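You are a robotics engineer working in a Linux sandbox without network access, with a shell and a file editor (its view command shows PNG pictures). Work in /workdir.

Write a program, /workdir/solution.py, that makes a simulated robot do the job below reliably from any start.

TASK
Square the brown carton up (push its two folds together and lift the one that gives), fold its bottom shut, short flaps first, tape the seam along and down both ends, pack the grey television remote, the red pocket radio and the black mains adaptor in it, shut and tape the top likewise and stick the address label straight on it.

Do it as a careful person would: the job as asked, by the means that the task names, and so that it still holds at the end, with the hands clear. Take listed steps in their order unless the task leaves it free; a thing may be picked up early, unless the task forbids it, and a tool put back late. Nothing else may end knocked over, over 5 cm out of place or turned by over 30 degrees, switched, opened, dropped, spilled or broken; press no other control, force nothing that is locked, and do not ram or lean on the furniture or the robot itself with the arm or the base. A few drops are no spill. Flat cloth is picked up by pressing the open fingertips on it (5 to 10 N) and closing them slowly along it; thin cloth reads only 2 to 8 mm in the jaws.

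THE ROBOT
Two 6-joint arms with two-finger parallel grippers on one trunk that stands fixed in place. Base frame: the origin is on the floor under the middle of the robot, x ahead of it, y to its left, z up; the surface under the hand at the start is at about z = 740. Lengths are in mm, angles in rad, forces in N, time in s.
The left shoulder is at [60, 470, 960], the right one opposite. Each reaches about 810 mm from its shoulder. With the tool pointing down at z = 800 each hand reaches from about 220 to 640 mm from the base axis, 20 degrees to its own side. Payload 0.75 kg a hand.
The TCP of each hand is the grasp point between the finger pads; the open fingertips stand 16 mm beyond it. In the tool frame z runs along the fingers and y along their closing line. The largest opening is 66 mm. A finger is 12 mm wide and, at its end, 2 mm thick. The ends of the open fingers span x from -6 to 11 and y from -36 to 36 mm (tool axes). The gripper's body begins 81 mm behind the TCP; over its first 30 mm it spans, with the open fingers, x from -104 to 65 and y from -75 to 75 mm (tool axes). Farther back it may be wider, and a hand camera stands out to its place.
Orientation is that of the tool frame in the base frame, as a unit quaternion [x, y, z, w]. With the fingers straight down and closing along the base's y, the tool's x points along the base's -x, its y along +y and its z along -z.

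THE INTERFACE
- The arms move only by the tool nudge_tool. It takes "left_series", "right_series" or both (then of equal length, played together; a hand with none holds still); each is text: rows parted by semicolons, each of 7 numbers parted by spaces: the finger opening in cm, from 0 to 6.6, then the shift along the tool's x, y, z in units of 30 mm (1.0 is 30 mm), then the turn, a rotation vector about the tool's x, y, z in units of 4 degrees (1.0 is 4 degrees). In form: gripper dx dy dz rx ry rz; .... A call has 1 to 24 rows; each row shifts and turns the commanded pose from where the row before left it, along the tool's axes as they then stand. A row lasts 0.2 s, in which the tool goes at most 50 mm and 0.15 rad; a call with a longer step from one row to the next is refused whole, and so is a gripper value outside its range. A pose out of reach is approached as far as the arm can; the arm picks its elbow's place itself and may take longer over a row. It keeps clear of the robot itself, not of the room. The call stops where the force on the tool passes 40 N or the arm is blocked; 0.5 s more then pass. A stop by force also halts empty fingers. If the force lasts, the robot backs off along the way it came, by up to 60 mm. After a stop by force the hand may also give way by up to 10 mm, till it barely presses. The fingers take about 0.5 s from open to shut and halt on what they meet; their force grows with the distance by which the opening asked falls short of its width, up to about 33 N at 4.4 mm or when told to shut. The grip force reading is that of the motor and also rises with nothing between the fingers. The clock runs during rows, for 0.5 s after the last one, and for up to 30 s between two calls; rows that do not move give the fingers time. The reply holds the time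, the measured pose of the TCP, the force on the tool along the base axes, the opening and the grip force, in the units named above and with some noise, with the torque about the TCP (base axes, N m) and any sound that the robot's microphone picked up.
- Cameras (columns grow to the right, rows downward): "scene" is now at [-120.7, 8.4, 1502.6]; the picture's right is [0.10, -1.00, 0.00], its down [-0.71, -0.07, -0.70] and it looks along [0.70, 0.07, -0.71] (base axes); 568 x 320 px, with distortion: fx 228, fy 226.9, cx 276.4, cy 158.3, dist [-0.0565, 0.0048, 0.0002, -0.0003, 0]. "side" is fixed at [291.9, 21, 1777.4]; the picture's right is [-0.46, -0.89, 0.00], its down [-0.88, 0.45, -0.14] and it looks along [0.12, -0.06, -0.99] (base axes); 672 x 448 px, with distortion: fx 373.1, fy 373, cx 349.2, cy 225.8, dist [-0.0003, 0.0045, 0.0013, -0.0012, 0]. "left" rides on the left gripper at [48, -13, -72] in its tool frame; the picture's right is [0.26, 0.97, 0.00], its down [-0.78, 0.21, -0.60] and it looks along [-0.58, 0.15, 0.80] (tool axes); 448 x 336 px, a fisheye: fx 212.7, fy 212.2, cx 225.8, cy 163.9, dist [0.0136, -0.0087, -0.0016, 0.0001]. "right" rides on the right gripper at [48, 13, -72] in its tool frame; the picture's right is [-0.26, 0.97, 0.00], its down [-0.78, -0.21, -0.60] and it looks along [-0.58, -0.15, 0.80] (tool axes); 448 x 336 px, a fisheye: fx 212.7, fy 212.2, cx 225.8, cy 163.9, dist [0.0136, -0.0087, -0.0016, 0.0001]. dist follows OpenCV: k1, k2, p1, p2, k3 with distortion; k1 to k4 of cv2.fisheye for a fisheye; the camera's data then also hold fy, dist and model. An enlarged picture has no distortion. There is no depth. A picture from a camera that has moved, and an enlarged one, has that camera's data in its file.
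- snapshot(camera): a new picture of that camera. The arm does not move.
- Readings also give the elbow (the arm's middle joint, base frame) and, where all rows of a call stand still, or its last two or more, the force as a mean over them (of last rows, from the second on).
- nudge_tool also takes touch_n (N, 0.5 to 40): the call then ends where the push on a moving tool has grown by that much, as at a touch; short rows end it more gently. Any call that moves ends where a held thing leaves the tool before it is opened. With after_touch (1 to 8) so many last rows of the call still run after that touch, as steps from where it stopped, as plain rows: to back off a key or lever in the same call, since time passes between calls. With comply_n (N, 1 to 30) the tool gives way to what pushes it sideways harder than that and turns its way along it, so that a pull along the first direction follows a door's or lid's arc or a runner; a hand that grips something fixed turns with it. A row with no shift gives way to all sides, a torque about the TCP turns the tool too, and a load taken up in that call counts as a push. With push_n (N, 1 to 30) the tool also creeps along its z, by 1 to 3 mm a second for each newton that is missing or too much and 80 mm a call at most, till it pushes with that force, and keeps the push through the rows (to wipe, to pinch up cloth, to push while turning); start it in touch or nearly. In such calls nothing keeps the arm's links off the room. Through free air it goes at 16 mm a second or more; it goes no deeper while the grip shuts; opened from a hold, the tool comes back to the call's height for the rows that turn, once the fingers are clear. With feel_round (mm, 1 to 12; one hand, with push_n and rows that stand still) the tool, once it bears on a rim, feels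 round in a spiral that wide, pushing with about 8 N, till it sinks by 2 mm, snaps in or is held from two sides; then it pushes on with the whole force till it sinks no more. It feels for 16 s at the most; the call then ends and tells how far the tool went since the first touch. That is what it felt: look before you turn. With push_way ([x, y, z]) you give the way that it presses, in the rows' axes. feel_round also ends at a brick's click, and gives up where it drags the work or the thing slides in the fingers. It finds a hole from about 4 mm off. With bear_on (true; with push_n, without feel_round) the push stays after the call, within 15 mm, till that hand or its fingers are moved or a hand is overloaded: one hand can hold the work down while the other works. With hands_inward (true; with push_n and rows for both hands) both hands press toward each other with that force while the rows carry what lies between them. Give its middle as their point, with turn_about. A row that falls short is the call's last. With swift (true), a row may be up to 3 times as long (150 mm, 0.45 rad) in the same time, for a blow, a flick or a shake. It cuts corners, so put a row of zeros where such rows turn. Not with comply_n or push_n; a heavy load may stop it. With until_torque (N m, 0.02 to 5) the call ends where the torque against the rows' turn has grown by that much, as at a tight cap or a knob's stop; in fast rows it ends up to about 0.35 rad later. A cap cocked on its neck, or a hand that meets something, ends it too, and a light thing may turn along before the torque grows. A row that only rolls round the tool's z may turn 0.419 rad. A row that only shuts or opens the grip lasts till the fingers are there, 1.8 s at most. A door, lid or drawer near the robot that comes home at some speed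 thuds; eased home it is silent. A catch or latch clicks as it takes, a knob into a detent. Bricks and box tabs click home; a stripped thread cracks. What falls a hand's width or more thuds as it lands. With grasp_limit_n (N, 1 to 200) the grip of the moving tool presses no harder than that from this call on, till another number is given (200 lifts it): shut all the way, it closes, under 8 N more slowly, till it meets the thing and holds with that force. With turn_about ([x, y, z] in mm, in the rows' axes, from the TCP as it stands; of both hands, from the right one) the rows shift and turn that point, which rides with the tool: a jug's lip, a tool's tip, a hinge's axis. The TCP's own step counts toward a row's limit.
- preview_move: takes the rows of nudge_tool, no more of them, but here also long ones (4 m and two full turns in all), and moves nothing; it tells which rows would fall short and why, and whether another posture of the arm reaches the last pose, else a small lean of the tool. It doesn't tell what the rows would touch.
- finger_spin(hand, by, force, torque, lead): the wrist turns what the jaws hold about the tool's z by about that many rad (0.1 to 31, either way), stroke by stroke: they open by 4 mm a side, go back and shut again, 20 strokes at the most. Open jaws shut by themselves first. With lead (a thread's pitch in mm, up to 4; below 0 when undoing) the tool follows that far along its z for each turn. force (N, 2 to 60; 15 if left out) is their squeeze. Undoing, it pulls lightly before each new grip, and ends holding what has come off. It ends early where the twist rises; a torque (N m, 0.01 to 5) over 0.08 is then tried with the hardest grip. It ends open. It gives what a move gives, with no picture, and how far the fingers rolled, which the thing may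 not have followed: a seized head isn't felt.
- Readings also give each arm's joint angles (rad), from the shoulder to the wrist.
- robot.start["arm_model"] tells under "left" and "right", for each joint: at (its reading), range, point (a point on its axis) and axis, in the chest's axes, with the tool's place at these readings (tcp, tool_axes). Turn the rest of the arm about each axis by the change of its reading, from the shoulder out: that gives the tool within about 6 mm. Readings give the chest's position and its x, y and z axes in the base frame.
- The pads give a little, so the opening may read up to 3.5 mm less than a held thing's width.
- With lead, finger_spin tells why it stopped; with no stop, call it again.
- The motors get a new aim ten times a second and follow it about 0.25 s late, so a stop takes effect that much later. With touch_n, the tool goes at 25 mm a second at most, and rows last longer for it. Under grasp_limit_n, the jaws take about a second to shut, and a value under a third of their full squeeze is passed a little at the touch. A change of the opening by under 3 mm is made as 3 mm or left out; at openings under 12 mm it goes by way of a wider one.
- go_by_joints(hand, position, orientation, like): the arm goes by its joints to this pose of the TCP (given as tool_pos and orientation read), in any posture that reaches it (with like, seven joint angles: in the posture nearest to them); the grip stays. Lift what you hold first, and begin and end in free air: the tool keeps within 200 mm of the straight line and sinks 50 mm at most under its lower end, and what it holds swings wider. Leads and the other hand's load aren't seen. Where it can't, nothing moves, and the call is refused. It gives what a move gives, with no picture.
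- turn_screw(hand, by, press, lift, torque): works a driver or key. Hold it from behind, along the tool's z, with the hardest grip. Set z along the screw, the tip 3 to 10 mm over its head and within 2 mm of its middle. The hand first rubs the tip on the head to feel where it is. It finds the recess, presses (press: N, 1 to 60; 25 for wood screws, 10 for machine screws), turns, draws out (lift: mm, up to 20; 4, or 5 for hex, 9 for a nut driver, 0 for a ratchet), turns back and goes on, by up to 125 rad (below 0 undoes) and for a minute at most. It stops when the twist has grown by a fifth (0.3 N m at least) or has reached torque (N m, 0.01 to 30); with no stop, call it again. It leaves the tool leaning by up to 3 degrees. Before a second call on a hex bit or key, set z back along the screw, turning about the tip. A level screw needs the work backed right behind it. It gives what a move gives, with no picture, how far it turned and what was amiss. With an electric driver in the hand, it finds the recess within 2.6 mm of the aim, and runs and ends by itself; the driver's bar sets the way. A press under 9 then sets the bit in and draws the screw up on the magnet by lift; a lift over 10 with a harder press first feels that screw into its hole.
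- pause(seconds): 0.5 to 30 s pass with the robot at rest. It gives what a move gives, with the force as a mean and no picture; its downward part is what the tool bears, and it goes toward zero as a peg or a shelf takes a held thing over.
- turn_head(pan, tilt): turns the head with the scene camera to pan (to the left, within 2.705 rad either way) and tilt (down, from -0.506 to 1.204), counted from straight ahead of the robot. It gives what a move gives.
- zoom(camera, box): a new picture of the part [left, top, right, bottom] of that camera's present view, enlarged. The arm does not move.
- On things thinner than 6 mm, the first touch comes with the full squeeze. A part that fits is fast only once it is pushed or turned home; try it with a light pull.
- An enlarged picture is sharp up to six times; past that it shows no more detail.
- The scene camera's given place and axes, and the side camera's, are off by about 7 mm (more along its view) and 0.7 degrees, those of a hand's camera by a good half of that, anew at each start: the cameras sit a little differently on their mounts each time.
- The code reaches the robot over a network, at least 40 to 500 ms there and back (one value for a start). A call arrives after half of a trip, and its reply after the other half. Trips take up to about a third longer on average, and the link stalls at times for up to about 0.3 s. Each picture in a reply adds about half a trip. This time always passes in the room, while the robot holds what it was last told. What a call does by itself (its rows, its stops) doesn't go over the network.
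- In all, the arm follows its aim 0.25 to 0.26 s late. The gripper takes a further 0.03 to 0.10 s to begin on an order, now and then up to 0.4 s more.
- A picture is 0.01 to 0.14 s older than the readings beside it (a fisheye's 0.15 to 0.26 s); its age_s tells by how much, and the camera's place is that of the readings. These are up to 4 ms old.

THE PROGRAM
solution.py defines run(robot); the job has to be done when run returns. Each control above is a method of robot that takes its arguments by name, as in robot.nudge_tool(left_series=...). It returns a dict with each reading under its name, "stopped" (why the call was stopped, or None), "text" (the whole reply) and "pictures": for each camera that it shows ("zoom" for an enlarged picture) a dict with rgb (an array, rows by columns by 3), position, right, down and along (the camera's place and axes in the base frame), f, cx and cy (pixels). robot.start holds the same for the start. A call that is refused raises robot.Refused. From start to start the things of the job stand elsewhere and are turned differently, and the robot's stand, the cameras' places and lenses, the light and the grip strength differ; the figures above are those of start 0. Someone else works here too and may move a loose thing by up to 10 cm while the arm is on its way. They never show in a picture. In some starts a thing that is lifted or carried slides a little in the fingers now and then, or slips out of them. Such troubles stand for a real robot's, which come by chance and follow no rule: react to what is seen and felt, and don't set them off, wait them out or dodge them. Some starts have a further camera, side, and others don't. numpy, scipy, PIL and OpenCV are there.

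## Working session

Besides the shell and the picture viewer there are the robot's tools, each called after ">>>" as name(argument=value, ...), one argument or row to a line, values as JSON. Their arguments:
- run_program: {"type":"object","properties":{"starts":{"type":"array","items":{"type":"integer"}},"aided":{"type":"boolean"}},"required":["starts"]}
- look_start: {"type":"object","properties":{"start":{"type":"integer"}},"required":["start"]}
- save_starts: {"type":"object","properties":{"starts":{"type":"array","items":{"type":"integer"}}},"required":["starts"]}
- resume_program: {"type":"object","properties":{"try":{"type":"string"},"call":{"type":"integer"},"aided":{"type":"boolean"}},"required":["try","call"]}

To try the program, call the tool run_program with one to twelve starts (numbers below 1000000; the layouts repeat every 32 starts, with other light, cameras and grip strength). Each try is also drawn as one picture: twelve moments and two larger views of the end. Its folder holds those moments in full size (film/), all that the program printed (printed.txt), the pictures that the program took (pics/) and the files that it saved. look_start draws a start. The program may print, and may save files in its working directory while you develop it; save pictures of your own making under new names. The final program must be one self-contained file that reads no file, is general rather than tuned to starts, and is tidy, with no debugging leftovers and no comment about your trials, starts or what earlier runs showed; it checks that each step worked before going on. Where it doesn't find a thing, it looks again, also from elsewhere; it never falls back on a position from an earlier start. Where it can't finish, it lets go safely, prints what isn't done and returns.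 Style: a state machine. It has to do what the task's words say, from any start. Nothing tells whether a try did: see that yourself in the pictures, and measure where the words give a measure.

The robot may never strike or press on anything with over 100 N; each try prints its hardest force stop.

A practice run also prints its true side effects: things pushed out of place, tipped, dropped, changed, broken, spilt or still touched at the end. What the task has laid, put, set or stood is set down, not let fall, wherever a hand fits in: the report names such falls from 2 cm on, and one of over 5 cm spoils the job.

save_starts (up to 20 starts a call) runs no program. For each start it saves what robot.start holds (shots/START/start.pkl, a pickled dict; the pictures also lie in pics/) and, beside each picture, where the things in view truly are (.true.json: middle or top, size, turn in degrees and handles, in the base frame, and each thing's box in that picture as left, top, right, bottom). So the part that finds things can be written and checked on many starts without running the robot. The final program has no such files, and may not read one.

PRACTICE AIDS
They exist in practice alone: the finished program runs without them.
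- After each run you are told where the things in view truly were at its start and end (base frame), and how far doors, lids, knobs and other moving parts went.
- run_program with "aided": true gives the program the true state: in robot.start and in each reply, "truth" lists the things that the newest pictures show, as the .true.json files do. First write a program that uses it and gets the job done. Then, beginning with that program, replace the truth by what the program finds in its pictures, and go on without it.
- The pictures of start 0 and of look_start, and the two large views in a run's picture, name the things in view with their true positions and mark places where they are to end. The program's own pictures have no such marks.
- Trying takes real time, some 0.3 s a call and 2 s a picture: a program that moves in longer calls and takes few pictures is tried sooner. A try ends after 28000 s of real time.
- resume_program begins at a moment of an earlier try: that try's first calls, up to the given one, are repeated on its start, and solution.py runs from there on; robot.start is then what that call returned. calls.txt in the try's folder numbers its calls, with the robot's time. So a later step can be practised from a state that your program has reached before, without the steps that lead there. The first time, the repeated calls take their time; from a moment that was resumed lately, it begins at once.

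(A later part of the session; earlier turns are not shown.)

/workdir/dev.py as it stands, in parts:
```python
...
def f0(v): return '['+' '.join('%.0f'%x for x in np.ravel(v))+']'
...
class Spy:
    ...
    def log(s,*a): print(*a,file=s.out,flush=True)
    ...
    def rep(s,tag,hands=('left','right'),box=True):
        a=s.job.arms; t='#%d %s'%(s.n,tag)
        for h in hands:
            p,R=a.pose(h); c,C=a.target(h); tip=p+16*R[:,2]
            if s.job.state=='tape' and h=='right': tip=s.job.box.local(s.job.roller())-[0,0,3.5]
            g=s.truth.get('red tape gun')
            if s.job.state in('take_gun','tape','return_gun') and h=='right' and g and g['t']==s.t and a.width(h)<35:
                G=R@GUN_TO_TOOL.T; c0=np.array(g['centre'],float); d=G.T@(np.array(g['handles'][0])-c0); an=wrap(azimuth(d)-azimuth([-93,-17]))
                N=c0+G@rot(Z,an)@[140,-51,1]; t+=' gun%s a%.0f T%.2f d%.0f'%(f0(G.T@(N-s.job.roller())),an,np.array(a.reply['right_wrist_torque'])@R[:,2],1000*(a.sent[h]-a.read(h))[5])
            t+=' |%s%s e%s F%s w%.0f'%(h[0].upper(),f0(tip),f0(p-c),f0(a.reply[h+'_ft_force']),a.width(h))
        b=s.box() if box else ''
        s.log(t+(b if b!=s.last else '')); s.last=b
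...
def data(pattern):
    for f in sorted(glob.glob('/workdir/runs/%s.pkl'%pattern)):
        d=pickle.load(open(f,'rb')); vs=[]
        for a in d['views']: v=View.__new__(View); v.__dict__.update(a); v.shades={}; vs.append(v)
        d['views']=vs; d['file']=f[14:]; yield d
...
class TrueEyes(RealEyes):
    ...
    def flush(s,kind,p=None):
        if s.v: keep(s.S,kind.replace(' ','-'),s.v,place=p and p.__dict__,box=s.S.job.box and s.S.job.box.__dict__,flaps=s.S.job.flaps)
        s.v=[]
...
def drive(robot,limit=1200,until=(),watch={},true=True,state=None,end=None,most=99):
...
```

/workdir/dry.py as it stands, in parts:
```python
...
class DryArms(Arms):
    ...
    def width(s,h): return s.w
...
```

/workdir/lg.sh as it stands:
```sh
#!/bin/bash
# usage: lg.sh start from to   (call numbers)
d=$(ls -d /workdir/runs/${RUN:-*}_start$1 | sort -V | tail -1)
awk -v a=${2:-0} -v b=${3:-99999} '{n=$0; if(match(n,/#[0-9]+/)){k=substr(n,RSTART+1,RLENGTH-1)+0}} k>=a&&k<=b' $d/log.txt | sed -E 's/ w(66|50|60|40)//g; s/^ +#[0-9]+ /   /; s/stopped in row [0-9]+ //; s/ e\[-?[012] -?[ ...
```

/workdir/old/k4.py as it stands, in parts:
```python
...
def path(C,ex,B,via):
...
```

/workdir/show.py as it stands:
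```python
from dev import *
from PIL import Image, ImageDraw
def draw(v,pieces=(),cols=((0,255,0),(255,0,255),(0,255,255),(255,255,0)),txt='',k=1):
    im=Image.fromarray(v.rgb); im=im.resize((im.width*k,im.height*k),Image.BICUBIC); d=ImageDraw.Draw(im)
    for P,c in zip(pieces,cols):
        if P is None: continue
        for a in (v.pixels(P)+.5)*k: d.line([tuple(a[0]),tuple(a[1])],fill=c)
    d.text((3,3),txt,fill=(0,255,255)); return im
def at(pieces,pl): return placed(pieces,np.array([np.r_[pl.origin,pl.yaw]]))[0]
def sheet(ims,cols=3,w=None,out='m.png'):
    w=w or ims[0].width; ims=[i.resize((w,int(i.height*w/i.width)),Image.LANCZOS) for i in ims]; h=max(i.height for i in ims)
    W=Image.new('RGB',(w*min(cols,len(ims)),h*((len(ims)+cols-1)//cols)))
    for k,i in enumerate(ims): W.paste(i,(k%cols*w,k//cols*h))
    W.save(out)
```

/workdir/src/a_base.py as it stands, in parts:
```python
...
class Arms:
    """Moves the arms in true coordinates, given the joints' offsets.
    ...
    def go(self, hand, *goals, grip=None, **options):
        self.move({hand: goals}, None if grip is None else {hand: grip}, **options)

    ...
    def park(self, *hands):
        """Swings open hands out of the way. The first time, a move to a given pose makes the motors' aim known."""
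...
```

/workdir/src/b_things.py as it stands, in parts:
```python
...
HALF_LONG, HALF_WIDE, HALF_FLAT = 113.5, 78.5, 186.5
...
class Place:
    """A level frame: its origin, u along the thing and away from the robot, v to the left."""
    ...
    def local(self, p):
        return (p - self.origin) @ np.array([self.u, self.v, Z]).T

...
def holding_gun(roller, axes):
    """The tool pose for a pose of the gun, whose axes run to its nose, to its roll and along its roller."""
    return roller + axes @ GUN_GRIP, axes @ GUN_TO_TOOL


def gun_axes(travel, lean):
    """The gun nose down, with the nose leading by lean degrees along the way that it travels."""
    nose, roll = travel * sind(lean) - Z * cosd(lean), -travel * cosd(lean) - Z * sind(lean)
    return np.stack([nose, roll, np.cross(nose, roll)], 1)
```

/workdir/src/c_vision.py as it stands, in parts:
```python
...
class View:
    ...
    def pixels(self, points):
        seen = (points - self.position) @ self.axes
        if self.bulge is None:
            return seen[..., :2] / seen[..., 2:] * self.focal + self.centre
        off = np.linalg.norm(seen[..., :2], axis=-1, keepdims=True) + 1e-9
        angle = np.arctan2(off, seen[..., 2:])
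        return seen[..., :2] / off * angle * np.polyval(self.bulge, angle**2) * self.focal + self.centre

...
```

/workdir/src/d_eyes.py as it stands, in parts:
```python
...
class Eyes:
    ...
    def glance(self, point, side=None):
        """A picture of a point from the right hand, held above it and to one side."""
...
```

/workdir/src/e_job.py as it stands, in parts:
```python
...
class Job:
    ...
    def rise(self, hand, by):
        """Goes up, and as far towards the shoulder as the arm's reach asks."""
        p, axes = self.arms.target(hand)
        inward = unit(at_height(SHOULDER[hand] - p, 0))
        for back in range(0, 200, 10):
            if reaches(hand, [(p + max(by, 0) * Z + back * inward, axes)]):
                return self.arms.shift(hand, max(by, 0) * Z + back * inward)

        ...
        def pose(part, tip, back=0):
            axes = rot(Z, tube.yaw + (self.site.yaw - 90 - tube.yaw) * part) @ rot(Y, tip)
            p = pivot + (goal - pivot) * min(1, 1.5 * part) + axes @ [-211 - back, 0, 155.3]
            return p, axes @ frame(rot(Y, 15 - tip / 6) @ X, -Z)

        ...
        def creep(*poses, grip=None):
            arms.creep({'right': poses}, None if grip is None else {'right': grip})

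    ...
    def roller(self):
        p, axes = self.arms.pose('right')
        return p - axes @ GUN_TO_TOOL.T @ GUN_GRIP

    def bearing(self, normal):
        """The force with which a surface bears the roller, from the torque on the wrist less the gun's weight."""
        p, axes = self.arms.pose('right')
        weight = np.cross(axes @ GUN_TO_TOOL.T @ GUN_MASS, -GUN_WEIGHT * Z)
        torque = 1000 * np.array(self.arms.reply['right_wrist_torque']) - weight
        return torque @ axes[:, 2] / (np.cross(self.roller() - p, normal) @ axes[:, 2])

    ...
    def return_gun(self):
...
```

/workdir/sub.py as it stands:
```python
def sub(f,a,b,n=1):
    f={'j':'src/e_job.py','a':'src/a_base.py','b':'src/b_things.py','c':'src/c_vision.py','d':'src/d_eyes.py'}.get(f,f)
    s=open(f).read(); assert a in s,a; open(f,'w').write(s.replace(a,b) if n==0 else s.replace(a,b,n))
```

View /workdir/m.png

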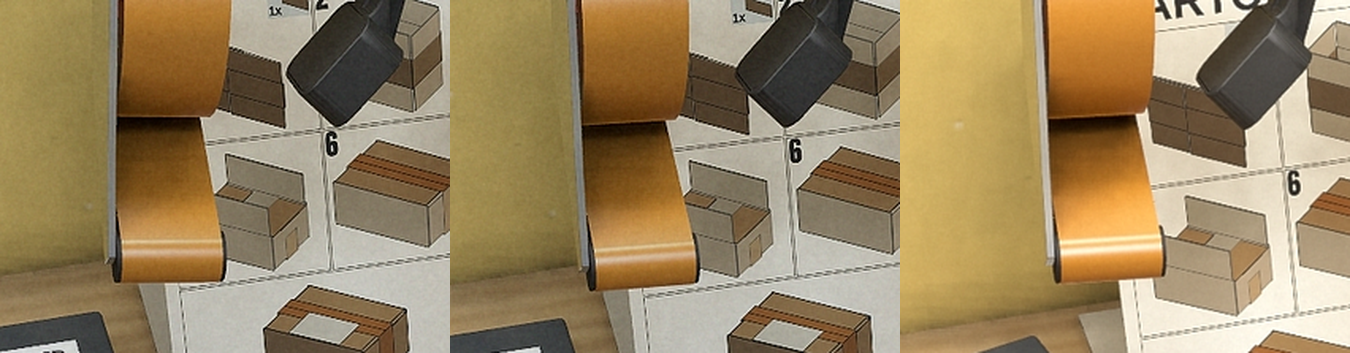

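```bash
cd /workdir; RUN=067 W=170 ./lg.sh 51 151 210 | cut -c1-150 | sed -E 's/ F\[[^]]*\]//' | grep -v -E 'return_gun|rise|check_tape:' | tr '\n' '~' | sed -E 's/~ +heard: / */g' | tr '~' '\n'; RUN=067 W=170 ./lg.sh 38 167 186 | cut -c1-150 | sed -E 's/ F\[[^]]*\]//' | tr '\n' '~' | sed -E 's/~ +heard: / */g' | tr '~' '\n'
```

```text
#151 tape:399 gun[-1 5 -1] a0 T-0.11 d9 |R[152 -2 93] e[-1 2 -8] w22 || in[363 -170 901] y-6 sq90 bt-2 ft2
#153 tape:404 gun[-1 4 -2] a0 T-0.02 d0 |R[146 -15 -47] e[-0 0 -8] w22
#154 tape:405 gun[-1 5 -2] a1 T0.02 d-6 |R[133 -14 -58] e[2 -0 -10] w22
#155 tape:406 gun[0 15 -2] a3 T-0.44 d24 |R[109 -14 -56] e[3 -2 -5] w22
#156 tape:406 gun[1 23 -3] a6 T-0.44 d27 |R[102 -14 -56] e[4 -3 -5] w23
#157 tape:406 gun[2 32 -3] a8 T-0.46 d28 |R[93 -14 -56] e[4 -4 -5] w24
#158 tape:407 gun[2 35 -3] a9 T-0.52 d34 |R[91 -12 -26] e[4 -2 -5] w24
#159 tape:410 gun[3 35 -3] a9 T-0.57 d43 |R[92 -13 -1] e[3 -2 -6] w24
#160 tape:410 gun[3 34 -3] a9 T-0.60 d44 |R[91 -13 2] e[3 -2 -6] w24
#161 tape:410 gun[2 36 -4] a9 T-0.56 d43 |R[91 -14 5] e[3 -2 -7] w24
#162 tape:410 gun[4 35 -4] a9 T-0.35 d30 |R[90 -13 13] e[2 -2 -3] w24
#163 tape:410 gun[3 34 -4] a9 T-0.10 d14 |R[86 -12 17] e[1 -0 -4] w24
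#164 tape:410 gun[3 32 -4] a8 T-0.37 d16 |R[83 -14 19] e[3 -3 -1] w24
#165 tape:410 gun[3 19 -4] a5 T-0.08 d6 |R[77 -14 22] e[2 -1 -4] w23 *rip
#166 tape:418 gun[1 4 -4] a0 T0.43 d-28 |R[71 -12 14] e[-1 -2 8] w22 *rip
#167 tape:420 gun[1 2 -4] a-0 T0.43 d-30 |R[52 -11 12] e[1 -1 5] w22 *rip
#168 tape:421 gun[0 -1 -4] a-1 T0.39 d-27 |R[33 -11 12] e[1 -2 6] w22
#169 tape:424 |L[288 -169 955] e[-2 -0 -5] || in[363 -171 901] y-6 sq90 ft2
#170 tape:425 |L[396 -114 924] w20
#171 tape:426 |L[395 -116 915] w20 || in[363 -172 901] y-6 sq90
#172 tape:427 |L[396 -116 915] w20 || in[363 -171 901] y-6 sq90 ft2 *rip, rip
#173 tape:428 gun[1 1 -3] a-0 T-0.08 d4 |R[-13 -10 12] e[-1 -2 7] w22 *rip, rip
#174 tape:429 gun[4 7 -4] a2 T-0.19 d5 |R[-52 -13 9] e[1 -2 4] w22
#175 tape:429 gun[3 6 -2] a1 T-0.25 d17 |R[-52 -11 9] e[-1 -1 6] w22 *rip
#176 tape:430 gun[3 6 -3] a1 T-0.31 d9 |R[-85 -12 8] e[1 -2 5] w22 || in[363 -170 901] y-6 sq90 ft2 *rip
#177 tape:432 gun[3 5 -3] a1 T-0.01 d1 |R[-123 -13 6] e[-1 -2 4] w22
#178 tape:432 gun[2 0 -4] a0 T0.30 d-21 |R[-131 -14 1] w22
#179 tape:435 gun[3 1 -3] a0 T0.36 d-25 |R[-133 -16 -23] w22
#180 tape:437 gun[-0 -18 -3] a-5 T0.50 d-30 |R[-117 -14 -18] w23
#181 tape:437 gun[-2 -28 -4] a-8 T0.64 d-33 |R[-110 -14 -14] e[-3 -1 -0] w24
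#182 tape:437 gun[-6 -36 -5] a-11 T0.66 d-41 |R[-104 -14 -11] w25 *snap
#183 tape:437 gun[-6 -39 -6] a-12 T0.80 d-46 |R[-102 -14 -11] e[-4 -1 -1] w25 || in[363 -170 901] y-6 sq90 ft3
#184 tape:446 gun[-7 -40 -6] a-12 T0.84 d-55 |R[-102 -13 -28] e[-4 -1 1] w25
#185 tape:446 gun[-7 -40 -6] a-12 T0.88 d-52 |R[-101 -13 -29] e[-3 -1 0] w25
#186 tape:451 gun[-7 -41 -6] a-12 T0.82 d-45 |R[-101 -11 -35] e[-8 -0 -0] w25
#187 tape:451 gun[-11 -48 -7] a-14 T0.98 d-48 |R[-100 -8 -35] e[-10 -0 5] w26 || in[363 -169 901] y-6 sq90 ft3
#188 tape:451 gun[-17 -57 -8] a-17 T1.03 d-58 |R[-98 -7 -36] e[-11 -0 8] w27 || in[363 -169 901] y-6 sq90 bt-2 ft3
#189 tape:451 gun[-22 -64 -9] a-20 T1.03 d-65 |R[-94 -7 -37] e[-10 -1 12] w28
#190 tape:454 gun[-10 -45 -8] a-14 T0.24 d-12 |R[-139 -14 -57] w26 || in[363 -169 901] y-6 sq90 ft3
#191 tape:455 gun[-10 -44 -8] a-14 T0.13 d-4 |R[-142 -16 49] e[-3 1 -6] w26
== check_tape call 201 t 339
   see shut carton (2) [364 -165] y-5 s0.41 err[3 1] 0.0
   >> covered [np.float64(0.74), np.float64(0.0), np.float64(0.56)]
== fold_long call 208 t 352
#167 tape:427 |L[450 -115 911] e[0 2 -3] w20 || in[413 -171 901] y-5 sq92 bt-2 *rip, rip, rip
#168 tape:428 gun[-7 -1 -0] a-0 T-0.21 d9 |R[-8 -4 5] e[2 -1 11] w22 *rip
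#169 tape:429 gun[-6 3 -0] a1 T-0.30 d16 |R[-49 -5 3] e[1 1 6] w22 *rip
#170 tape:430 gun[-6 5 -1] a1 T-0.28 d16 |R[-84 -6 3] e[3 1 7] w22
#171 tape:430 gun[-6 4 -1] a1 T-0.57 d32 |R[-83 -4 3] e[2 0 8] w22 *rip
#172 tape:432 gun[-7 6 -2] a1 T-0.24 d21 |R[-118 -5 0] e[2 1 6] w22
#173 tape:432 gun[-6 2 -2] a0 T0.23 d-6 |R[-128 -7 -8] e[3 2 2] w22
#174 tape:435 gun[-6 3 -2] a1 T0.30 d-18 |R[-133 -8 -22] w22 *rip
#175 tape:437 gun[-8 -9 -1] a-3 T0.76 d-41 |R[-120 -6 -19] w22
#176 tape:437 gun[-9 -12 -1] a-3 T0.72 d-36 |R[-118 -6 -17] w22
#177 tape:437 gun[-9 -16 -2] a-5 T0.75 d-40 |R[-116 -7 -16] e[-3 2 0] w23 || in[414 -171 901] y-5 sq92 bt-2
#178 tape:437 gun[-9 -18 -1] a-6 T0.72 d-40 |R[-113 -6 -15] w23
#179 tape:437 gun[-10 -21 -1] a-6 T0.76 d-38 |R[-109 -6 -14] w23 *rip
#180 tape:446 gun[-10 -25 -1] a-7 T0.85 d-55 |R[-108 -7 -38] w23
#181 tape:446 gun[-10 -25 -1] a-7 T0.73 d-45 |R[-108 -7 -39] w23 *snap
#182 tape:451 gun[-11 -26 -0] a-8 T0.77 d-43 |R[-106 -4 -43] e[-3 4 -1] w23
#183 tape:454 gun[-11 -27 -2] a-8 T0.31 d-23 |R[-136 -8 -55] e[4 1 2] w23
#184 tape:455 gun[-11 -26 -2] a-8 T0.27 d-4 |R[-142 -9 46] e[-2 2 -7] w23
== return_gun call 184 t 311
#185 rise:75 |L[453 -115 986] e[3 2 2] w20 || in[413 -171 901] y-5 sq92
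#186 return_gun:464 |L[329 400 1058] e[0 -1 3]
```

```bash
cd /workdir; cat > t.py <<'E'
from show import *
ims=[]
for pat in '067_start51/data/*after-check_tape*','067_start33/data/*after-check_tape*','067_start38/data/*after-check_tape*','067_start55/data/*after-check_tape*':
  for d in list(data(pat))[:2 if '38' in pat else 1]:
    print(d['file'],[v.camera for v in d['views']])
    box=Place(d['box']['origin'],d['box']['yaw'])
    for v in d['views'][-2:]:
        im=Image.fromarray(v.rgb)
        if v.camera=='right':
            c=v.pixels(box.at(HALF_LONG,0,-20)); im=im.crop((c[0]-110,c[1]-70,c[0]+110,c[1]+60))
        ims.append(im)
sheet(ims,4,380)
E
python3 t.py
```

```text
067_start51/data/208_after-check_tape.pkl ['scene', 'right']
067_start33/data/217_after-check_tape.pkl ['scene', 'right']
067_start38/data/202_after-check_tape.pkl ['scene', 'right']
067_start38/data/502_after-check_tape.pkl ['scene', 'right']
067_start55/data/217_after-check_tape.pkl ['scene', 'right']
```

View /workdir/m.png

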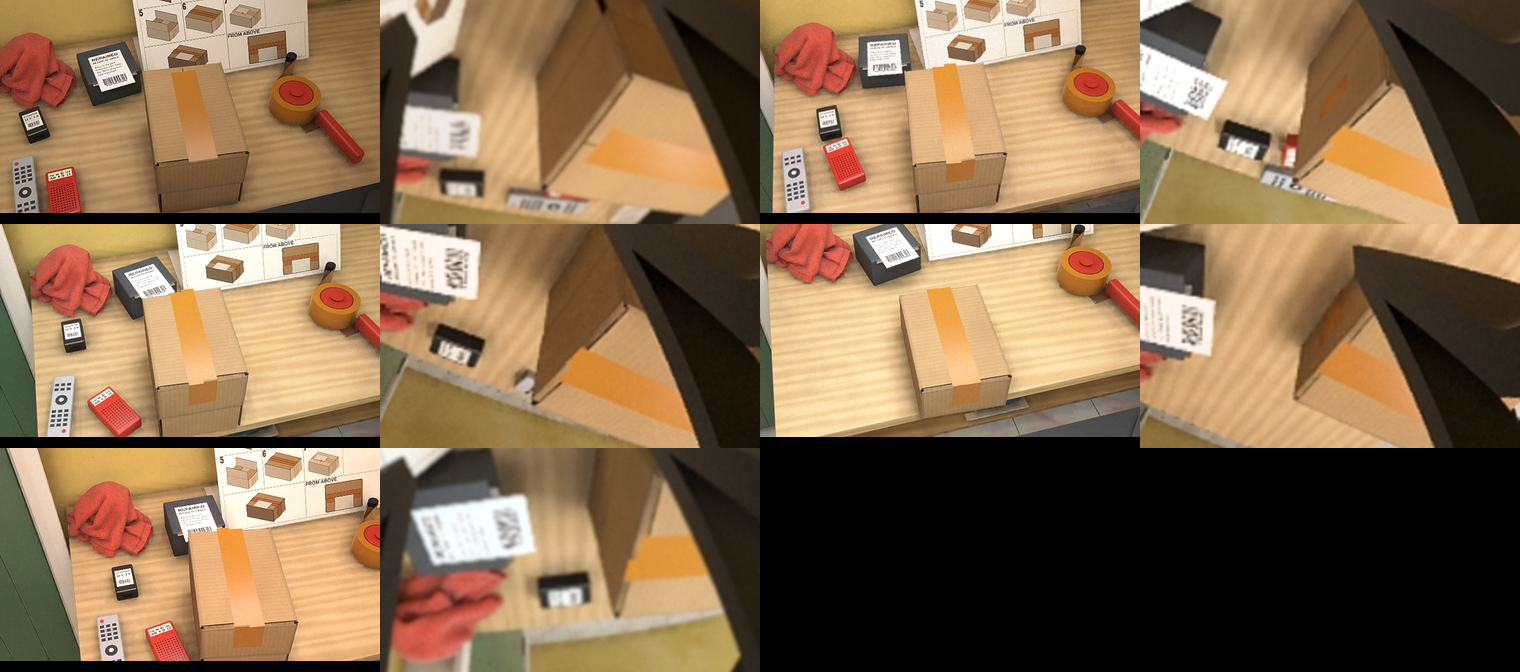

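```bash
cd /workdir; cat > tl.sh <<'E'
#!/bin/bash
# usage: tl.sh rundir-pattern [n lines] [which]  -> compact taping log
for d in runs/$1; do echo "## $d"; awk -v w=${3:-1} '/^== tape/{k++} /^== /{on=($2=="tape"&&k==w)} on' $d/log.txt | grep -v '^==' | sed -E 's/ F\[[^]]*\]//; s/ e\[[^]]*\]//; s/ \|\|.*//; s/^#[0-9]+ [a-z_]+:[0-9]+ //; s/^ +#[0-9]+ heard: /*/; s/gun\[-?[0-9]+ -?[0-9]+ (-?[0-9]+)\]/z\1/; s/ d-?[0-9]+ \|R/ /' | grep -v '^|L' | head -${2:-99} | tr '\n' '~' | sed -E 's/~\*/ */g; s/~/ | /g'; echo; done
E
chmod +x tl.sh; ./tl.sh '067_start33' 11; ./tl.sh '067_start55' 11; ./tl.sh 067_start38 11 2; ./tl.sh '06[456]_start*' 12; ./tl.sh '05[189]_start13' 12; ls runs/064_start8/pics | tail -12 | tr '\n' ' '
```

```text
## runs/067_start33
z-4 a-0 T-0.02 [153 -2 91] w22 | z-5 a-0 T0.01 [146 -10 -48] w22 | z-4 a-0 T0.00 [135 -7 -57] w22 | z-5 a2 T-0.66 [115 -10 -56] w22 *rip | z-6 a3 T-0.73 [113 -9 -27] w22 | z-4 a3 T-0.37 [109 -8 1] w22 | z-5 a3 T-0.43 [109 -8 2] w22 | z-5 a3 T-0.41 [109 -8 6] w22 | z-6 a3 T-0.12 [106 -9 12] w22 | z-6 a1 T0.01 [98 -7 12] w22 | 
## runs/067_start55
z3 a-1 T-0.13 [153 -1 91] w22 | z2 a-0 T-0.02 [145 0 -47] w22 | z2 a-1 T-0.02 [135 2 -57] w22 | z2 a3 T-0.63 [115 -0 -56] w22 | z2 a3 T-0.61 [112 -0 -56] w22 | z2 a3 T-0.66 [110 0 -56] w22 | z2 a4 T-0.69 [108 1 -28] w22 | z1 a4 T-0.71 [108 0 -3] w22 | z1 a3 T-0.74 [109 0 1] w22 | z1 a3 T-0.69 [108 0 5] w22 | z2 a4 T-0.27 [103 1 12] w22 | 
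## runs/067_start38
z2 a-0 T-0.09 [152 -0 90] w22 | z2 a0 T0.03 [146 -11 -48] w22 | z2 a0 T-0.01 [133 -10 -57] w22 *rip | z1 a3 T-0.70 [113 -11 -54] w22 | z1 a3 T-0.70 [112 -10 -27] w22 | z2 a3 T-0.18 [105 -7 3] w22 *snap, rip | z2 a3 T-0.52 [103 -9 5] w22 | z1 a2 T-0.07 [97 -8 10] w22 | z3 a-0 T0.44 [92 -4 4] w22 | 
## runs/064_start12

## runs/064_start19

## runs/064_start22

## runs/064_start27

## runs/064_start29
z-2 a-1 T0.02 [144 -1 -46] w22 | z-2 a0 T0.07 [135 -2 -58] w22 | z-3 a3 T-0.64 [117 -3 -57] w22 | z-4 a3 T-0.70 [115 -4 -56] w22 *rip | z-2 a3 T-0.73 [114 -3 -29] w22 | z-3 a3 T-0.70 [115 -2 -3] w22 | z-3 a3 T-0.68 [115 -2 -0] w22 | z-3 a3 T-0.28 [111 -1 9] w22 | z-3 a3 T-0.16 [107 -0 13] w22 | z-3 a3 T-0.23 [103 -1 16] w22 | z-5 a1 T0.00 [96 1 17] w22 | 
## runs/064_start8
z1 a-1 T-0.03 [145 -2 -49] w22 | z2 a-1 T-0.04 [133 -1 -65] w22 | z2 a2 T-0.60 [114 -3 -56] w22 | z2 a1 T-0.65 [111 -3 -56] w22 | z2 a3 T-0.73 [110 -3 -28] w22 | z2 a2 T-0.69 [110 -2 -3] w22 | z2 a2 T-0.67 [110 -2 0] w22 | z1 a2 T-0.33 [107 -1 9] w22 | z2 a2 T-0.22 [103 -0 12] w22 | z2 a2 T-0.27 [100 -1 15] w22 | z3 a1 T0.02 [93 1 17] w22 *rip | 
## runs/065_start29
z-2 a-1 T0.02 [144 -1 -46] w22 | z-2 a0 T0.00 [135 -2 -58] w22 | z-3 a3 T-0.62 [117 -3 -57] w22 | z-3 a3 T-0.67 [114 -4 -56] w22 | z-3 a4 T-0.65 [113 -2 -29] w22 | z-4 a4 T-0.58 [113 -2 -2] w22 | z-3 a4 T-0.48 [113 -1 2] w22 | z-3 a4 T-0.38 [112 -1 7] w22 | z-3 a4 T-0.09 [106 -0 12] w22 *rip | z-3 a3 T-0.33 [104 -1 15] w22 | z-5 a0 T0.02 [96 1 18] w22 | 
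## runs/066_start29
#130 ? z-3 a0 T-0.08 [149 1 102] w22 | #131 ? z-2 a0 T-0.06 [150 2 102] w22 | #133 ? z-3 a0 T-0.03 [150 2 61] w22 | #134 ? z-3 a-0 T-0.02 [150 2 59] w22 | 
## runs/051_start13
z-7 a-0 T0.18 [153 -11 -38] w22 | z-7 a0 T0.12 [133 -2 -58] w22 | z-8 a1 T-0.38 [111 -5 -60] w22 | z-8 a2 T-0.60 [108 -6 -59] w22 | z-8 a2 T-0.67 [106 -6 -59] w22 | z-9 a3 T-0.88 [103 -7 -32] w22 | z-9 a3 T-0.88 [101 -8 -10] w22 | z-9 a4 T-0.82 [100 -7 -5] w22 | z-9 a4 T-0.87 [100 -6 -4] w22 | z-9 a3 T-0.29 [96 -5 7] w22 | z-9 a3 T-0.09 [90 -4 11] w22 | z-8 a2 T0.01 [93 0 9] w22 | 
## runs/058_start13
z-1 a0 T-0.00 [141 -4 -48] w22 | z-1 a-0 T0.03 [137 0 -56] w22 | z-2 a1 T-0.45 [116 -0 -53] w22 *rip | z-2 a2 T-0.68 [113 -1 -53] w22 *snap, rip | z-2 a2 T-0.86 [111 -0 -26] w22 *rip | z-2 a3 T-0.68 [109 -0 2] w22 | z-2 a2 T-0.32 [104 0 8] w22 | z-2 a3 T-0.32 [103 0 9] w22 | z-2 a2 T-0.03 [98 2 14] w22 | 
## runs/059_start13
z-1 a0 T0.03 [141 -4 -48] w22 | z-1 a-0 T0.01 [137 1 -54] w22 | z-1 a1 T-0.44 [116 0 -54] w22 *rip | z-2 a2 T-0.68 [111 -1 -52] w22 *snap, rip | z-2 a2 T-0.86 [111 -1 -24] w22 *rip | z-2 a2 T-0.68 [109 -0 2] w22 | z-2 a2 T-0.41 [104 1 8] w22 | z-1 a3 T-0.25 [102 1 11] w22 | z-1 a1 T-0.01 [96 1 14] w22 | 
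497_zoom.json 497_zoom.png 498_zoom.json 498_zoom.png 507_zoom.json 507_zoom.png 516_zoom.json 516_zoom.png 540_zoom.json 540_zoom.png 541_zoom.json 541_zoom.png 
```

```bash
cd /workdir; cat > t.py <<'E'
from show import *
ims=[]
for d in list(data('067_start38/data/*_gun*'))[1:3]:
    v=d['views'][-1]; pl=Place(d['place']['origin'],d['place']['yaw'])
    xs,ys=np.meshgrid(np.arange(-200,160,.5),np.arange(90,-130,-.5))
    P=pl.origin+xs[...,None]*pl.u+ys[...,None]*pl.v
    uv=v.pixels(P).astype(np.float32); im=Image.fromarray(cv2.remap(v.rgb,uv[...,0],uv[...,1],cv2.INTER_CUBIC))
    dr=ImageDraw.Draw(im); c=((110+200)*2,(90+59)*2); dr.ellipse([c[0]-24,c[1]-24,c[0]+24,c[1]+24],outline=(0,255,0)); ims.append(im)
sheet(ims,2)
E
python3 t.py
```

```text
(no output)
```

View /workdir/m.png

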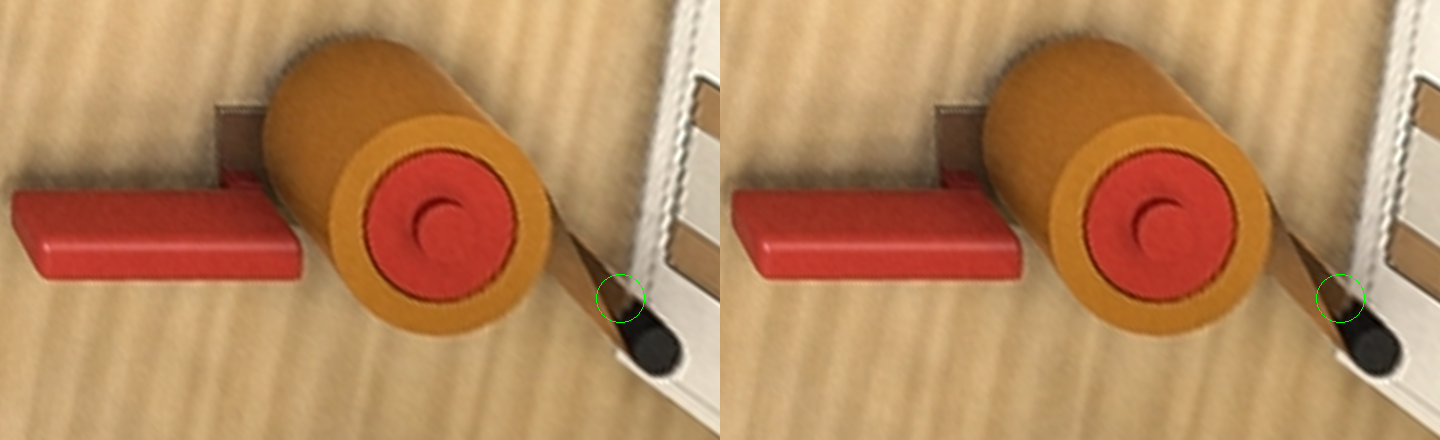

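```bash
cd /workdir; cat > exp.py <<'E'
from dev import *
def far_probe(S,j):
    arms,box=j.arms,j.box; lid=Place(box.at(up=CARD),box.yaw); out=HALF_LONG+ROLLER
    def gun(along,up,lean,tw=0,aside=-3):
        p,a=holding_gun(lid.at(along,aside,up),gun_axes(-lid.u,lean)); return p,a@rot(Z,tw)
    Arms.play=dev_play
    arms.go('right',gun(out+28,100,15),gun(out+22,-40,15))
    sign=np.sign(np.cross(gun(0,0,15)[1][:,2],lid.at(0,0,0)-gun(0,0,15)[0])@-lid.u)
    for up,lean,aside in ((-72,15,-3),(-54,35,-3),(-36,15,-3),(-18,35,-3)):
        arms.go('right',gun(out+12,up,lean)); arms.creep({'right':[gun(out+8,up,lean)]})
        t='up%d lean%d:'%(up,lean)
        for tw in range(0,22,2):
            arms.go('right',gun(out-4,up,lean,sign*tw),speed=50,steady=True)
            T=np.array(arms.reply['right_wrist_torque'])@arms.pose('right')[1][:,2]
            s,arms.sounds=arms.sounds,''
            t+=' [%d T%.2f F%.1f w%.1f%s]'%(tw,T,j.bearing(lid.u),arms.width('right'),s.replace('heard:',''))
            if abs(T)>1.25: break
        S.log(t,f0(lid.local(j.roller())))
        arms.go('right',gun(out+12,up,lean),speed=50)
    arms.go('right',gun(out+28,100,15)); j.return_gun()
    j.eyes.v=[]; j.eyes.glance(box.at(HALF_LONG),130*box.u-60*box.v); j.eyes.flush('far')
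import dev
dev_play=dev._play
E
cat > solution.py <<'E'
import sys; sys.path.insert(0,'/workdir')
from exp import *
def run(robot):
    drive(robot,600,until=('tape',),end=far_probe)
E
```

```text
(no output)
```

>>> resume_program(
  try="067_start38",
  call=150,
  aided=true,
)

```text
start 38: the program ran to its end; ended at 285 s after 19 calls; force stops 3, the hardest at 40 N; side effects: parcel back bottom is still touched; parcel front bottom is still touched; parcel gun is still touched; picture: runs/068_start38/film.png
truly, at the start (base frame, mm): grey television remote middle [426.0, 89.0, 750.0], turned 80.0 degrees; brown carton inside top [483.0, -220.0, 818.0], turned -89.0 degrees; red pocket radio middle [387.0, -11.0, 754.0], turned -62.0 degrees; black mains adaptor middle [614.0, 48.0, 755.0], turned -89.0 degrees; address label middle [680.0, -143.0, 815.0], turned -76.0 degrees; brown carton back bottom flap middle [442.0, -371.0, 751.0], turned to 0.0 degrees (shut 90.0, open 0.0); brown carton front bottom flap middle [439.0, -221.0, 742.0], turned to 0.0 degrees (shut 90.0, open 0.0); brown carton back wall middle [526.0, -369.0, 751.0], turned to 178.0 degrees (shut 90.0, open 0.0); brown carton left bottom flap middle [442.0, -186.0, 748.0], turned to 0.0 degrees (shut 90.0, open 0.0); brown carton right bottom flap middle [447.0, -406.0, 744.0], turned to -0.0 degrees (shut 90.0, open 0.0); brown carton left wall middle [522.0, -184.0, 748.0], turned to 2.0 degrees (shut 90.0, open 0.0); brown carton right wall middle [527.0, -405.0, 744.0], turned to 2.0 degrees (shut 90.0, open 0.0); brown carton back top flap middle [610.0, -368.0, 751.0], turned to 0.0 degrees (shut 90.0, open 0.0); brown carton front top flap middle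 [606.0, -218.0, 742.0], turned to 0.0 degrees (shut 90.0, open 0.0); brown carton left top flap middle [602.0, -183.0, 748.0], turned to 0.0 degrees (shut 90.0, open 0.0); red tape gun middle [504.0, -575.0, 769.0], turned 9.0 degrees
truly, at the end (base frame, mm): brown carton middle [420.0, -99.0, 861.0], turned 175.0 degrees; grey television remote middle [426.0, 89.0, 750.0], turned 80.0 degrees; brown carton inside top [413.0, -176.0, 901.0], turned 175.0 degrees; red pocket radio middle [386.0, -10.0, 754.0], turned -62.0 degrees; black mains adaptor middle [614.0, 48.0, 755.0], turned -89.0 degrees; address label middle [680.0, -143.0, 815.0], turned -76.0 degrees; brown carton right bottom flap middle [343.0, -168.0, 903.0], turned to 89.6 degrees (shut 90.0, open 0.0); brown carton right wall middle [305.0, -166.0, 861.0], turned to 92.4 degrees (shut 90.0, open 0.0); brown carton front bottom flap middle [416.0, -137.0, 909.0], turned to 87.3 degrees (shut 90.0, open 0.0); red tape gun middle [674.0, -199.0, 921.0], turned 166.0 degrees; brown carton back bottom flap middle [416.0, -215.0, 909.0], turned to 87.6 degrees (shut 90.0, open 0.0); brown carton back wall middle [412.0, -253.0, 861.0], turned to 87.6 degrees (shut 90.0, open 0.0); brown carton left bottom flap middle [489.0, -184.0, 903.0], turned to 89.6 degrees (shut 90.0, open 0.0); brown carton right top flap middle [305.0, -166.0, 782.0], turned to 0.0 degrees (shut 90.0, open 0.0); brown carton front top flap middle [420.0, -100.0, 778.0], turned to 1.4 degrees (shut 90.0, open 0.0); brown carton back top flap middle [412.0, -253.0, 778.0], turned to 0.3 degrees (shut 90.0, open 0.0)
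truly, parts that move: brown carton back bottom flap turns from 90 (shut) to 0 (open) degrees: 0 at the start, -7.5 to 90.3 on the way, 87.6 at the end; brown carton front bottom flap turns from 90 (shut) to 0 (open) degrees: 0 at the start, 0 to 90.3 on the way, 87.3 at the end; brown carton back wall turns from 90 (shut) to 0 (open) degrees: 178 at the start, 45 to 178 on the way, 87.6 at the end; brown carton left bottom flap turns from 90 (shut) to 0 (open) degrees: 0 at the start, -0.3 to 141.6 on the way, 89.6 at the end; brown carton right bottom flap turns from 90 (shut) to 0 (open) degrees: -0 at the start, -0 to 138.7 on the way, 89.6 at the end; brown carton left wall turns from 90 (shut) to 0 (open) degrees: 2 at the start, 2 to 135 on the way, 92.4 at the end; brown carton right wall turns from 90 (shut) to 0 (open) degrees: 2 at the start, 2 to 135 on the way, 92.4 at the end; brown carton back top flap turns from 90 (shut) to 0 (open) degrees: 0 at the start, -2.2 to 1.5 on the way, 0.3 at the end
```

```bash
cd /workdir; cat runs/068_start38/log.txt | cut -c1-420
```

```text
resumed /workdir/state/067_start38_150.pkl
== tape call 150 t 264
up-72 lean15: [0 T-0.10 F0.4 w21.7] [2 T-0.50 F2.8 w21.7] [4 T-0.74 F4.3 w21.7] [6 T-0.82 F4.8 w22.0] [8 T-0.85 F5.0 w22.4] [10 T-0.86 F5.1 w23.1] [12 T-0.97 F5.9 w23.4] [14 T-1.06 F6.5 w23.8] [16 T-1.19 F7.5 w24.1] [18 T-1.26 F8.1 w24.5] [85 -11 -53]
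     #166 STOP stopped in row 1 (right hand): the force on the tool passed its limit at 40 N (the reading
     #168 STOP stopped in row 2 (right hand): the force on the tool passed its limit at 40 N (the reading
     #169 STOP stopped in row 3 (right hand): the force on the tool passed its limit at 40 N (the reading
Traceback (most recent call last):job.Trouble: the arm was stopped in row 3 (right hand): the force on the tool passed its limit at 40 N (the readings are from after the stop); the commanded pose is now the measured one
```

```bash
cd /workdir; python3 - <<'E'
from sub import sub
sub('exp.py',"((-72,15,-3),(-54,35,-3),(-36,15,-3),(-18,35,-3))","((-58,15,-3),(-42,15,-3),(-26,15,-3),(-12,15,-3))")
sub('exp.py',"range(0,22,2)","(0,1,2,3,4,6,9,12,15)")
sub('exp.py',"' [%d T%.2f F%.1f w%.1f%s]'%(tw,T,j.bearing(lid.u),arms.width('right'),","' [%d T%.2f F%.1f%s]'%(tw,T,j.bearing(lid.u),")
E
cat > v.py <<'E'
from show import *
ims=[]
for pat in sys.argv[1:]:
  for d in data(pat):
    box=Place(d['box']['origin'],d['box']['yaw'])
    for v in d['views'][-2:]:
        im=Image.fromarray(v.rgb)
        if v.camera=='right':
            c=v.pixels(box.at(HALF_LONG,0,-25)); im=im.crop((c[0]-100,c[1]-60,c[0]+100,c[1]+55))
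        im=im.resize((380,214),Image.LANCZOS); ImageDraw.Draw(im).text((3,3),d['file'][:22],fill=(0,255,255)); ims.append(im)
sheet(ims,4,380)
E
```

```text
(no output)
```

>>> resume_program(
  try="067_start38",
  call=150,
  aided=true,
)

```text
start 38: the program ran to its end; ended at 322 s after 56 calls; force stops 2, the hardest at 40 N; side effects: parcel gun is still touched; picture: runs/069_start38/film.png
truly, at the start (base frame, mm): grey television remote middle [426.0, 89.0, 750.0], turned 80.0 degrees; brown carton inside top [483.0, -220.0, 818.0], turned -89.0 degrees; red pocket radio middle [387.0, -11.0, 754.0], turned -62.0 degrees; black mains adaptor middle [614.0, 48.0, 755.0], turned -89.0 degrees; address label middle [680.0, -143.0, 815.0], turned -76.0 degrees; brown carton back bottom flap middle [442.0, -371.0, 751.0], turned to 0.0 degrees (shut 90.0, open 0.0); brown carton front bottom flap middle [439.0, -221.0, 742.0], turned to 0.0 degrees (shut 90.0, open 0.0); brown carton back wall middle [526.0, -369.0, 751.0], turned to 178.0 degrees (shut 90.0, open 0.0); brown carton left bottom flap middle [442.0, -186.0, 748.0], turned to 0.0 degrees (shut 90.0, open 0.0); brown carton right bottom flap middle [447.0, -406.0, 744.0], turned to -0.0 degrees (shut 90.0, open 0.0); brown carton left wall middle [522.0, -184.0, 748.0], turned to 2.0 degrees (shut 90.0, open 0.0); brown carton right wall middle [527.0, -405.0, 744.0], turned to 2.0 degrees (shut 90.0, open 0.0); brown carton back top flap middle [610.0, -368.0, 751.0], turned to 0.0 degrees (shut 90.0, open 0.0); brown carton front top flap middle [606.0, -218.0, 742.0], turned to 0.0 degrees (shut 90.0, open 0.0); brown carton left top flap middle [602.0, -183.0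, 748.0], turned to 0.0 degrees (shut 90.0, open 0.0); red tape gun middle [504.0, -575.0, 769.0], turned 9.0 degrees
truly, at the end (base frame, mm): brown carton middle [421.0, -102.0, 861.0], turned 174.0 degrees; grey television remote middle [426.0, 89.0, 750.0], turned 80.0 degrees; brown carton inside top [413.0, -178.0, 901.0], turned 174.0 degrees; red pocket radio middle [386.0, -10.0, 754.0], turned -62.0 degrees; black mains adaptor middle [614.0, 48.0, 755.0], turned -89.0 degrees; address label middle [680.0, -143.0, 815.0], turned -76.0 degrees; red tape gun middle [664.0, -204.0, 1076.0], turned 157.0 degrees; brown carton left bottom flap middle [489.0, -187.0, 904.0], turned to 88.7 degrees (shut 90.0, open 0.0); brown carton left wall middle [527.0, -190.0, 861.0], turned to 92.1 degrees (shut 90.0, open 0.0); brown carton back bottom flap middle [414.0, -225.0, 930.0], turned to 53.3 degrees (shut 90.0, open 0.0); brown carton front bottom flap middle [418.0, -132.0, 930.0], turned to 53.2 degrees (shut 90.0, open 0.0); label feeder middle [705.0, -137.0, 777.0], turned -76.0 degrees; brown carton back wall middle [411.0, -255.0, 861.0], turned to 87.9 degrees (shut 90.0, open 0.0); brown carton left top flap middle [527.0, -190.0, 782.0], turned to -0.0 degrees (shut 90.0, open 0.0); brown carton right bottom flap middle [343.0, -169.0, 904.0], turned to 88.7 degrees (shut 90.0, open 0.0); carton leaflet middle [785.0, -441.0, 873.0], turned -91.0 degrees
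truly, parts that move: brown carton back bottom flap turns from 90 (shut) to 0 (open) degrees: 0 at the start, 0 to 90.3 on the way, 53.3 at the end; brown carton front bottom flap turns from 90 (shut) to 0 (open) degrees: 0 at the start, 0 to 90.3 on the way, 53.2 at the end; brown carton back wall turns from 90 (shut) to 0 (open) degrees: 178 at the start, 87.6 to 178 on the way, 87.9 at the end; brown carton left bottom flap turns from 90 (shut) to 0 (open) degrees: 0 at the start, 0 to 88.7 on the way, 88.7 at the end; brown carton right bottom flap turns from 90 (shut) to 0 (open) degrees: -0 at the start, -0 to 90.1 on the way, 88.7 at the end; brown carton left wall turns from 90 (shut) to 0 (open) degrees: 2 at the start, 2 to 92.1 on the way, 92.1 at the end; brown carton right wall turns from 90 (shut) to 0 (open) degrees: 2 at the start, 2 to 92.4 on the way, 92.1 at the end; brown carton back top flap turns from 90 (shut) to 0 (open) degrees: 0 at the start, -0.7 to 1.5 on the way, 1.5 at the end
```

```bash
cd /workdir; cat runs/069_start38/log.txt | cut -c1-420; python3 v.py '069*/data/*far'
```

```text
resumed /workdir/state/068_start38_150.pkl
== tape call 150 t 264
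up-58 lean15: [0 T-0.09 F0.4] [1 T-0.32 F1.8] [2 T-0.51 F2.9] [3 T-0.61 F3.5] [4 T-0.72 F4.1] [6 T-0.76 F4.5] [9 T-0.84 F5.0] [12 T-0.92 F5.5] [15 T-1.11 F6.9] [92 -11 -42]
     #172 heard: rip
up-42 lean15: [0 T-0.02 F-0.0] [1 T-0.14 F0.7] [2 T-0.28 F1.5] [3 T-0.59 F3.4] [4 T-0.73 F4.2] [6 T-0.83 F4.8] [9 T-0.86 F5.1 rip] [12 T-0.93 F5.6] [15 T-1.07 F6.6] [92 -8 -17]
up-26 lean15: [0 T-0.03 F0.0] [1 T-0.08 F0.3] [2 T-0.30 F1.7] [3 T-0.54 F3.1] [4 T-0.75 F4.3] [6 T-0.84 F4.9] [9 T-0.86 F5.1] [12 T-0.93 F5.6] [15 T-1.04 F6.4] [93 -8 -2]
up-12 lean15: [0 T-0.03 F0.1] [1 T-0.15 F0.7] [2 T-0.37 F2.1] [3 T-0.69 F3.9] [4 T-0.81 F4.7] [6 T-0.85 F4.9] [9 T-0.88 F5.2] [12 T-0.93 F5.6] [15 T-1.06 F6.5] [91 -7 12]
     #200 heard: snap
     #205 STOP stopped in row 3 (right hand): the force on the tool passed its limit at 40 N (the reading
     #206 STOP stopped in row 4 (right hand): the force on the tool passed its limit at 40 N (the reading
Traceback (most recent call last):  File "/workdir/src/e_job.py", line 467, in return_gunjob.Trouble: the arm was stopped in row 4 (right hand): the force on the tool passed its limit at 40 N (the readings are from after the stop); the commanded pose is now the measured one
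Traceback (most recent call last):
  File "/workdir/v.py", line 11, in <module>
    sheet(ims,4,380)
    ~~~~~^^^^^^^^^^^
  File "/workdir/show.py", line 11, in sheet
    w=w or ims[0].width; ims=[i.resize((w,int(i.height*w/i.width)),Image.LANCZOS) for i in ims]; h=max(i.height for i in ims)
                                                                                                   ~~~^^^^^^^^^^^^^^^^^^^^^^^
ValueError: max() iterable argument is empty
```

View /workdir/m.png

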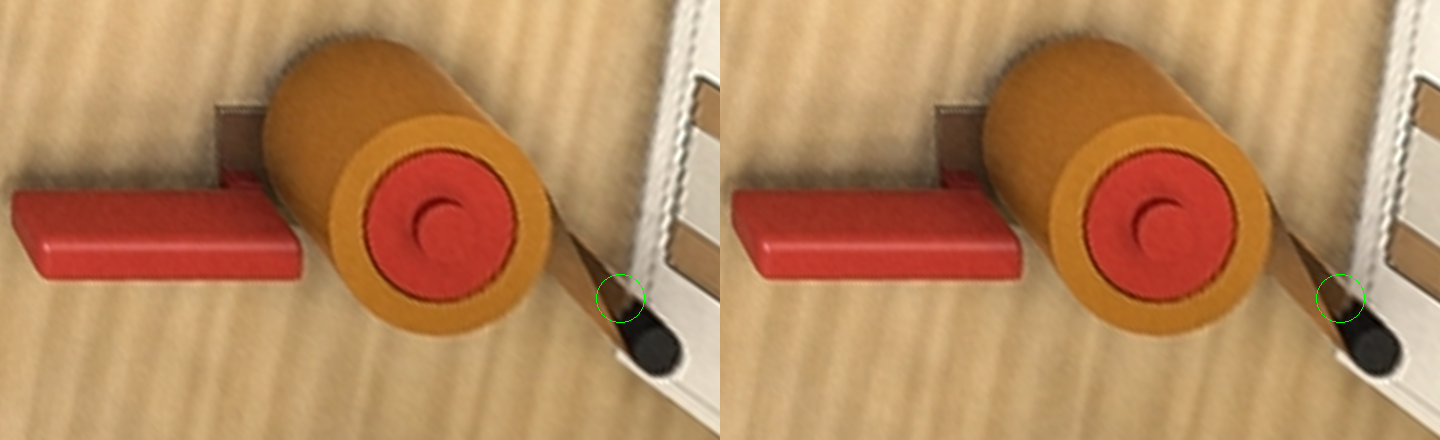

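```bash
cd /workdir; python3 - <<'E'
from sub import sub
sub('exp.py',"for up,lean,aside in ((-58,15,-3),(-42,15,-3),(-26,15,-3),(-12,15,-3))","for up,lean,most in ((-54,15,4.6),(-39,15,1.7),(-24,15,2.5),(-9,15,3.3))")
sub('exp.py',"(0,1,2,3,4,6,9,12,15)","(0,.5,1,1.5,2,2.5,3,3.5,4,6,9,12,15)")
sub('exp.py',"if abs(T)>1.25: break","if j.bearing(lid.u)>most: break")
sub('exp.py',"arms.go('right',gun(out+28,100,15)); j.return_gun()","arms.go('right',gun(out+28,-10,15),gun(out+28,100,15)); j.rise('left',70); arms.park('left'); arms.go('right',gun(0,130,0)); j.return_gun()")
E
```

```text
(no output)
```

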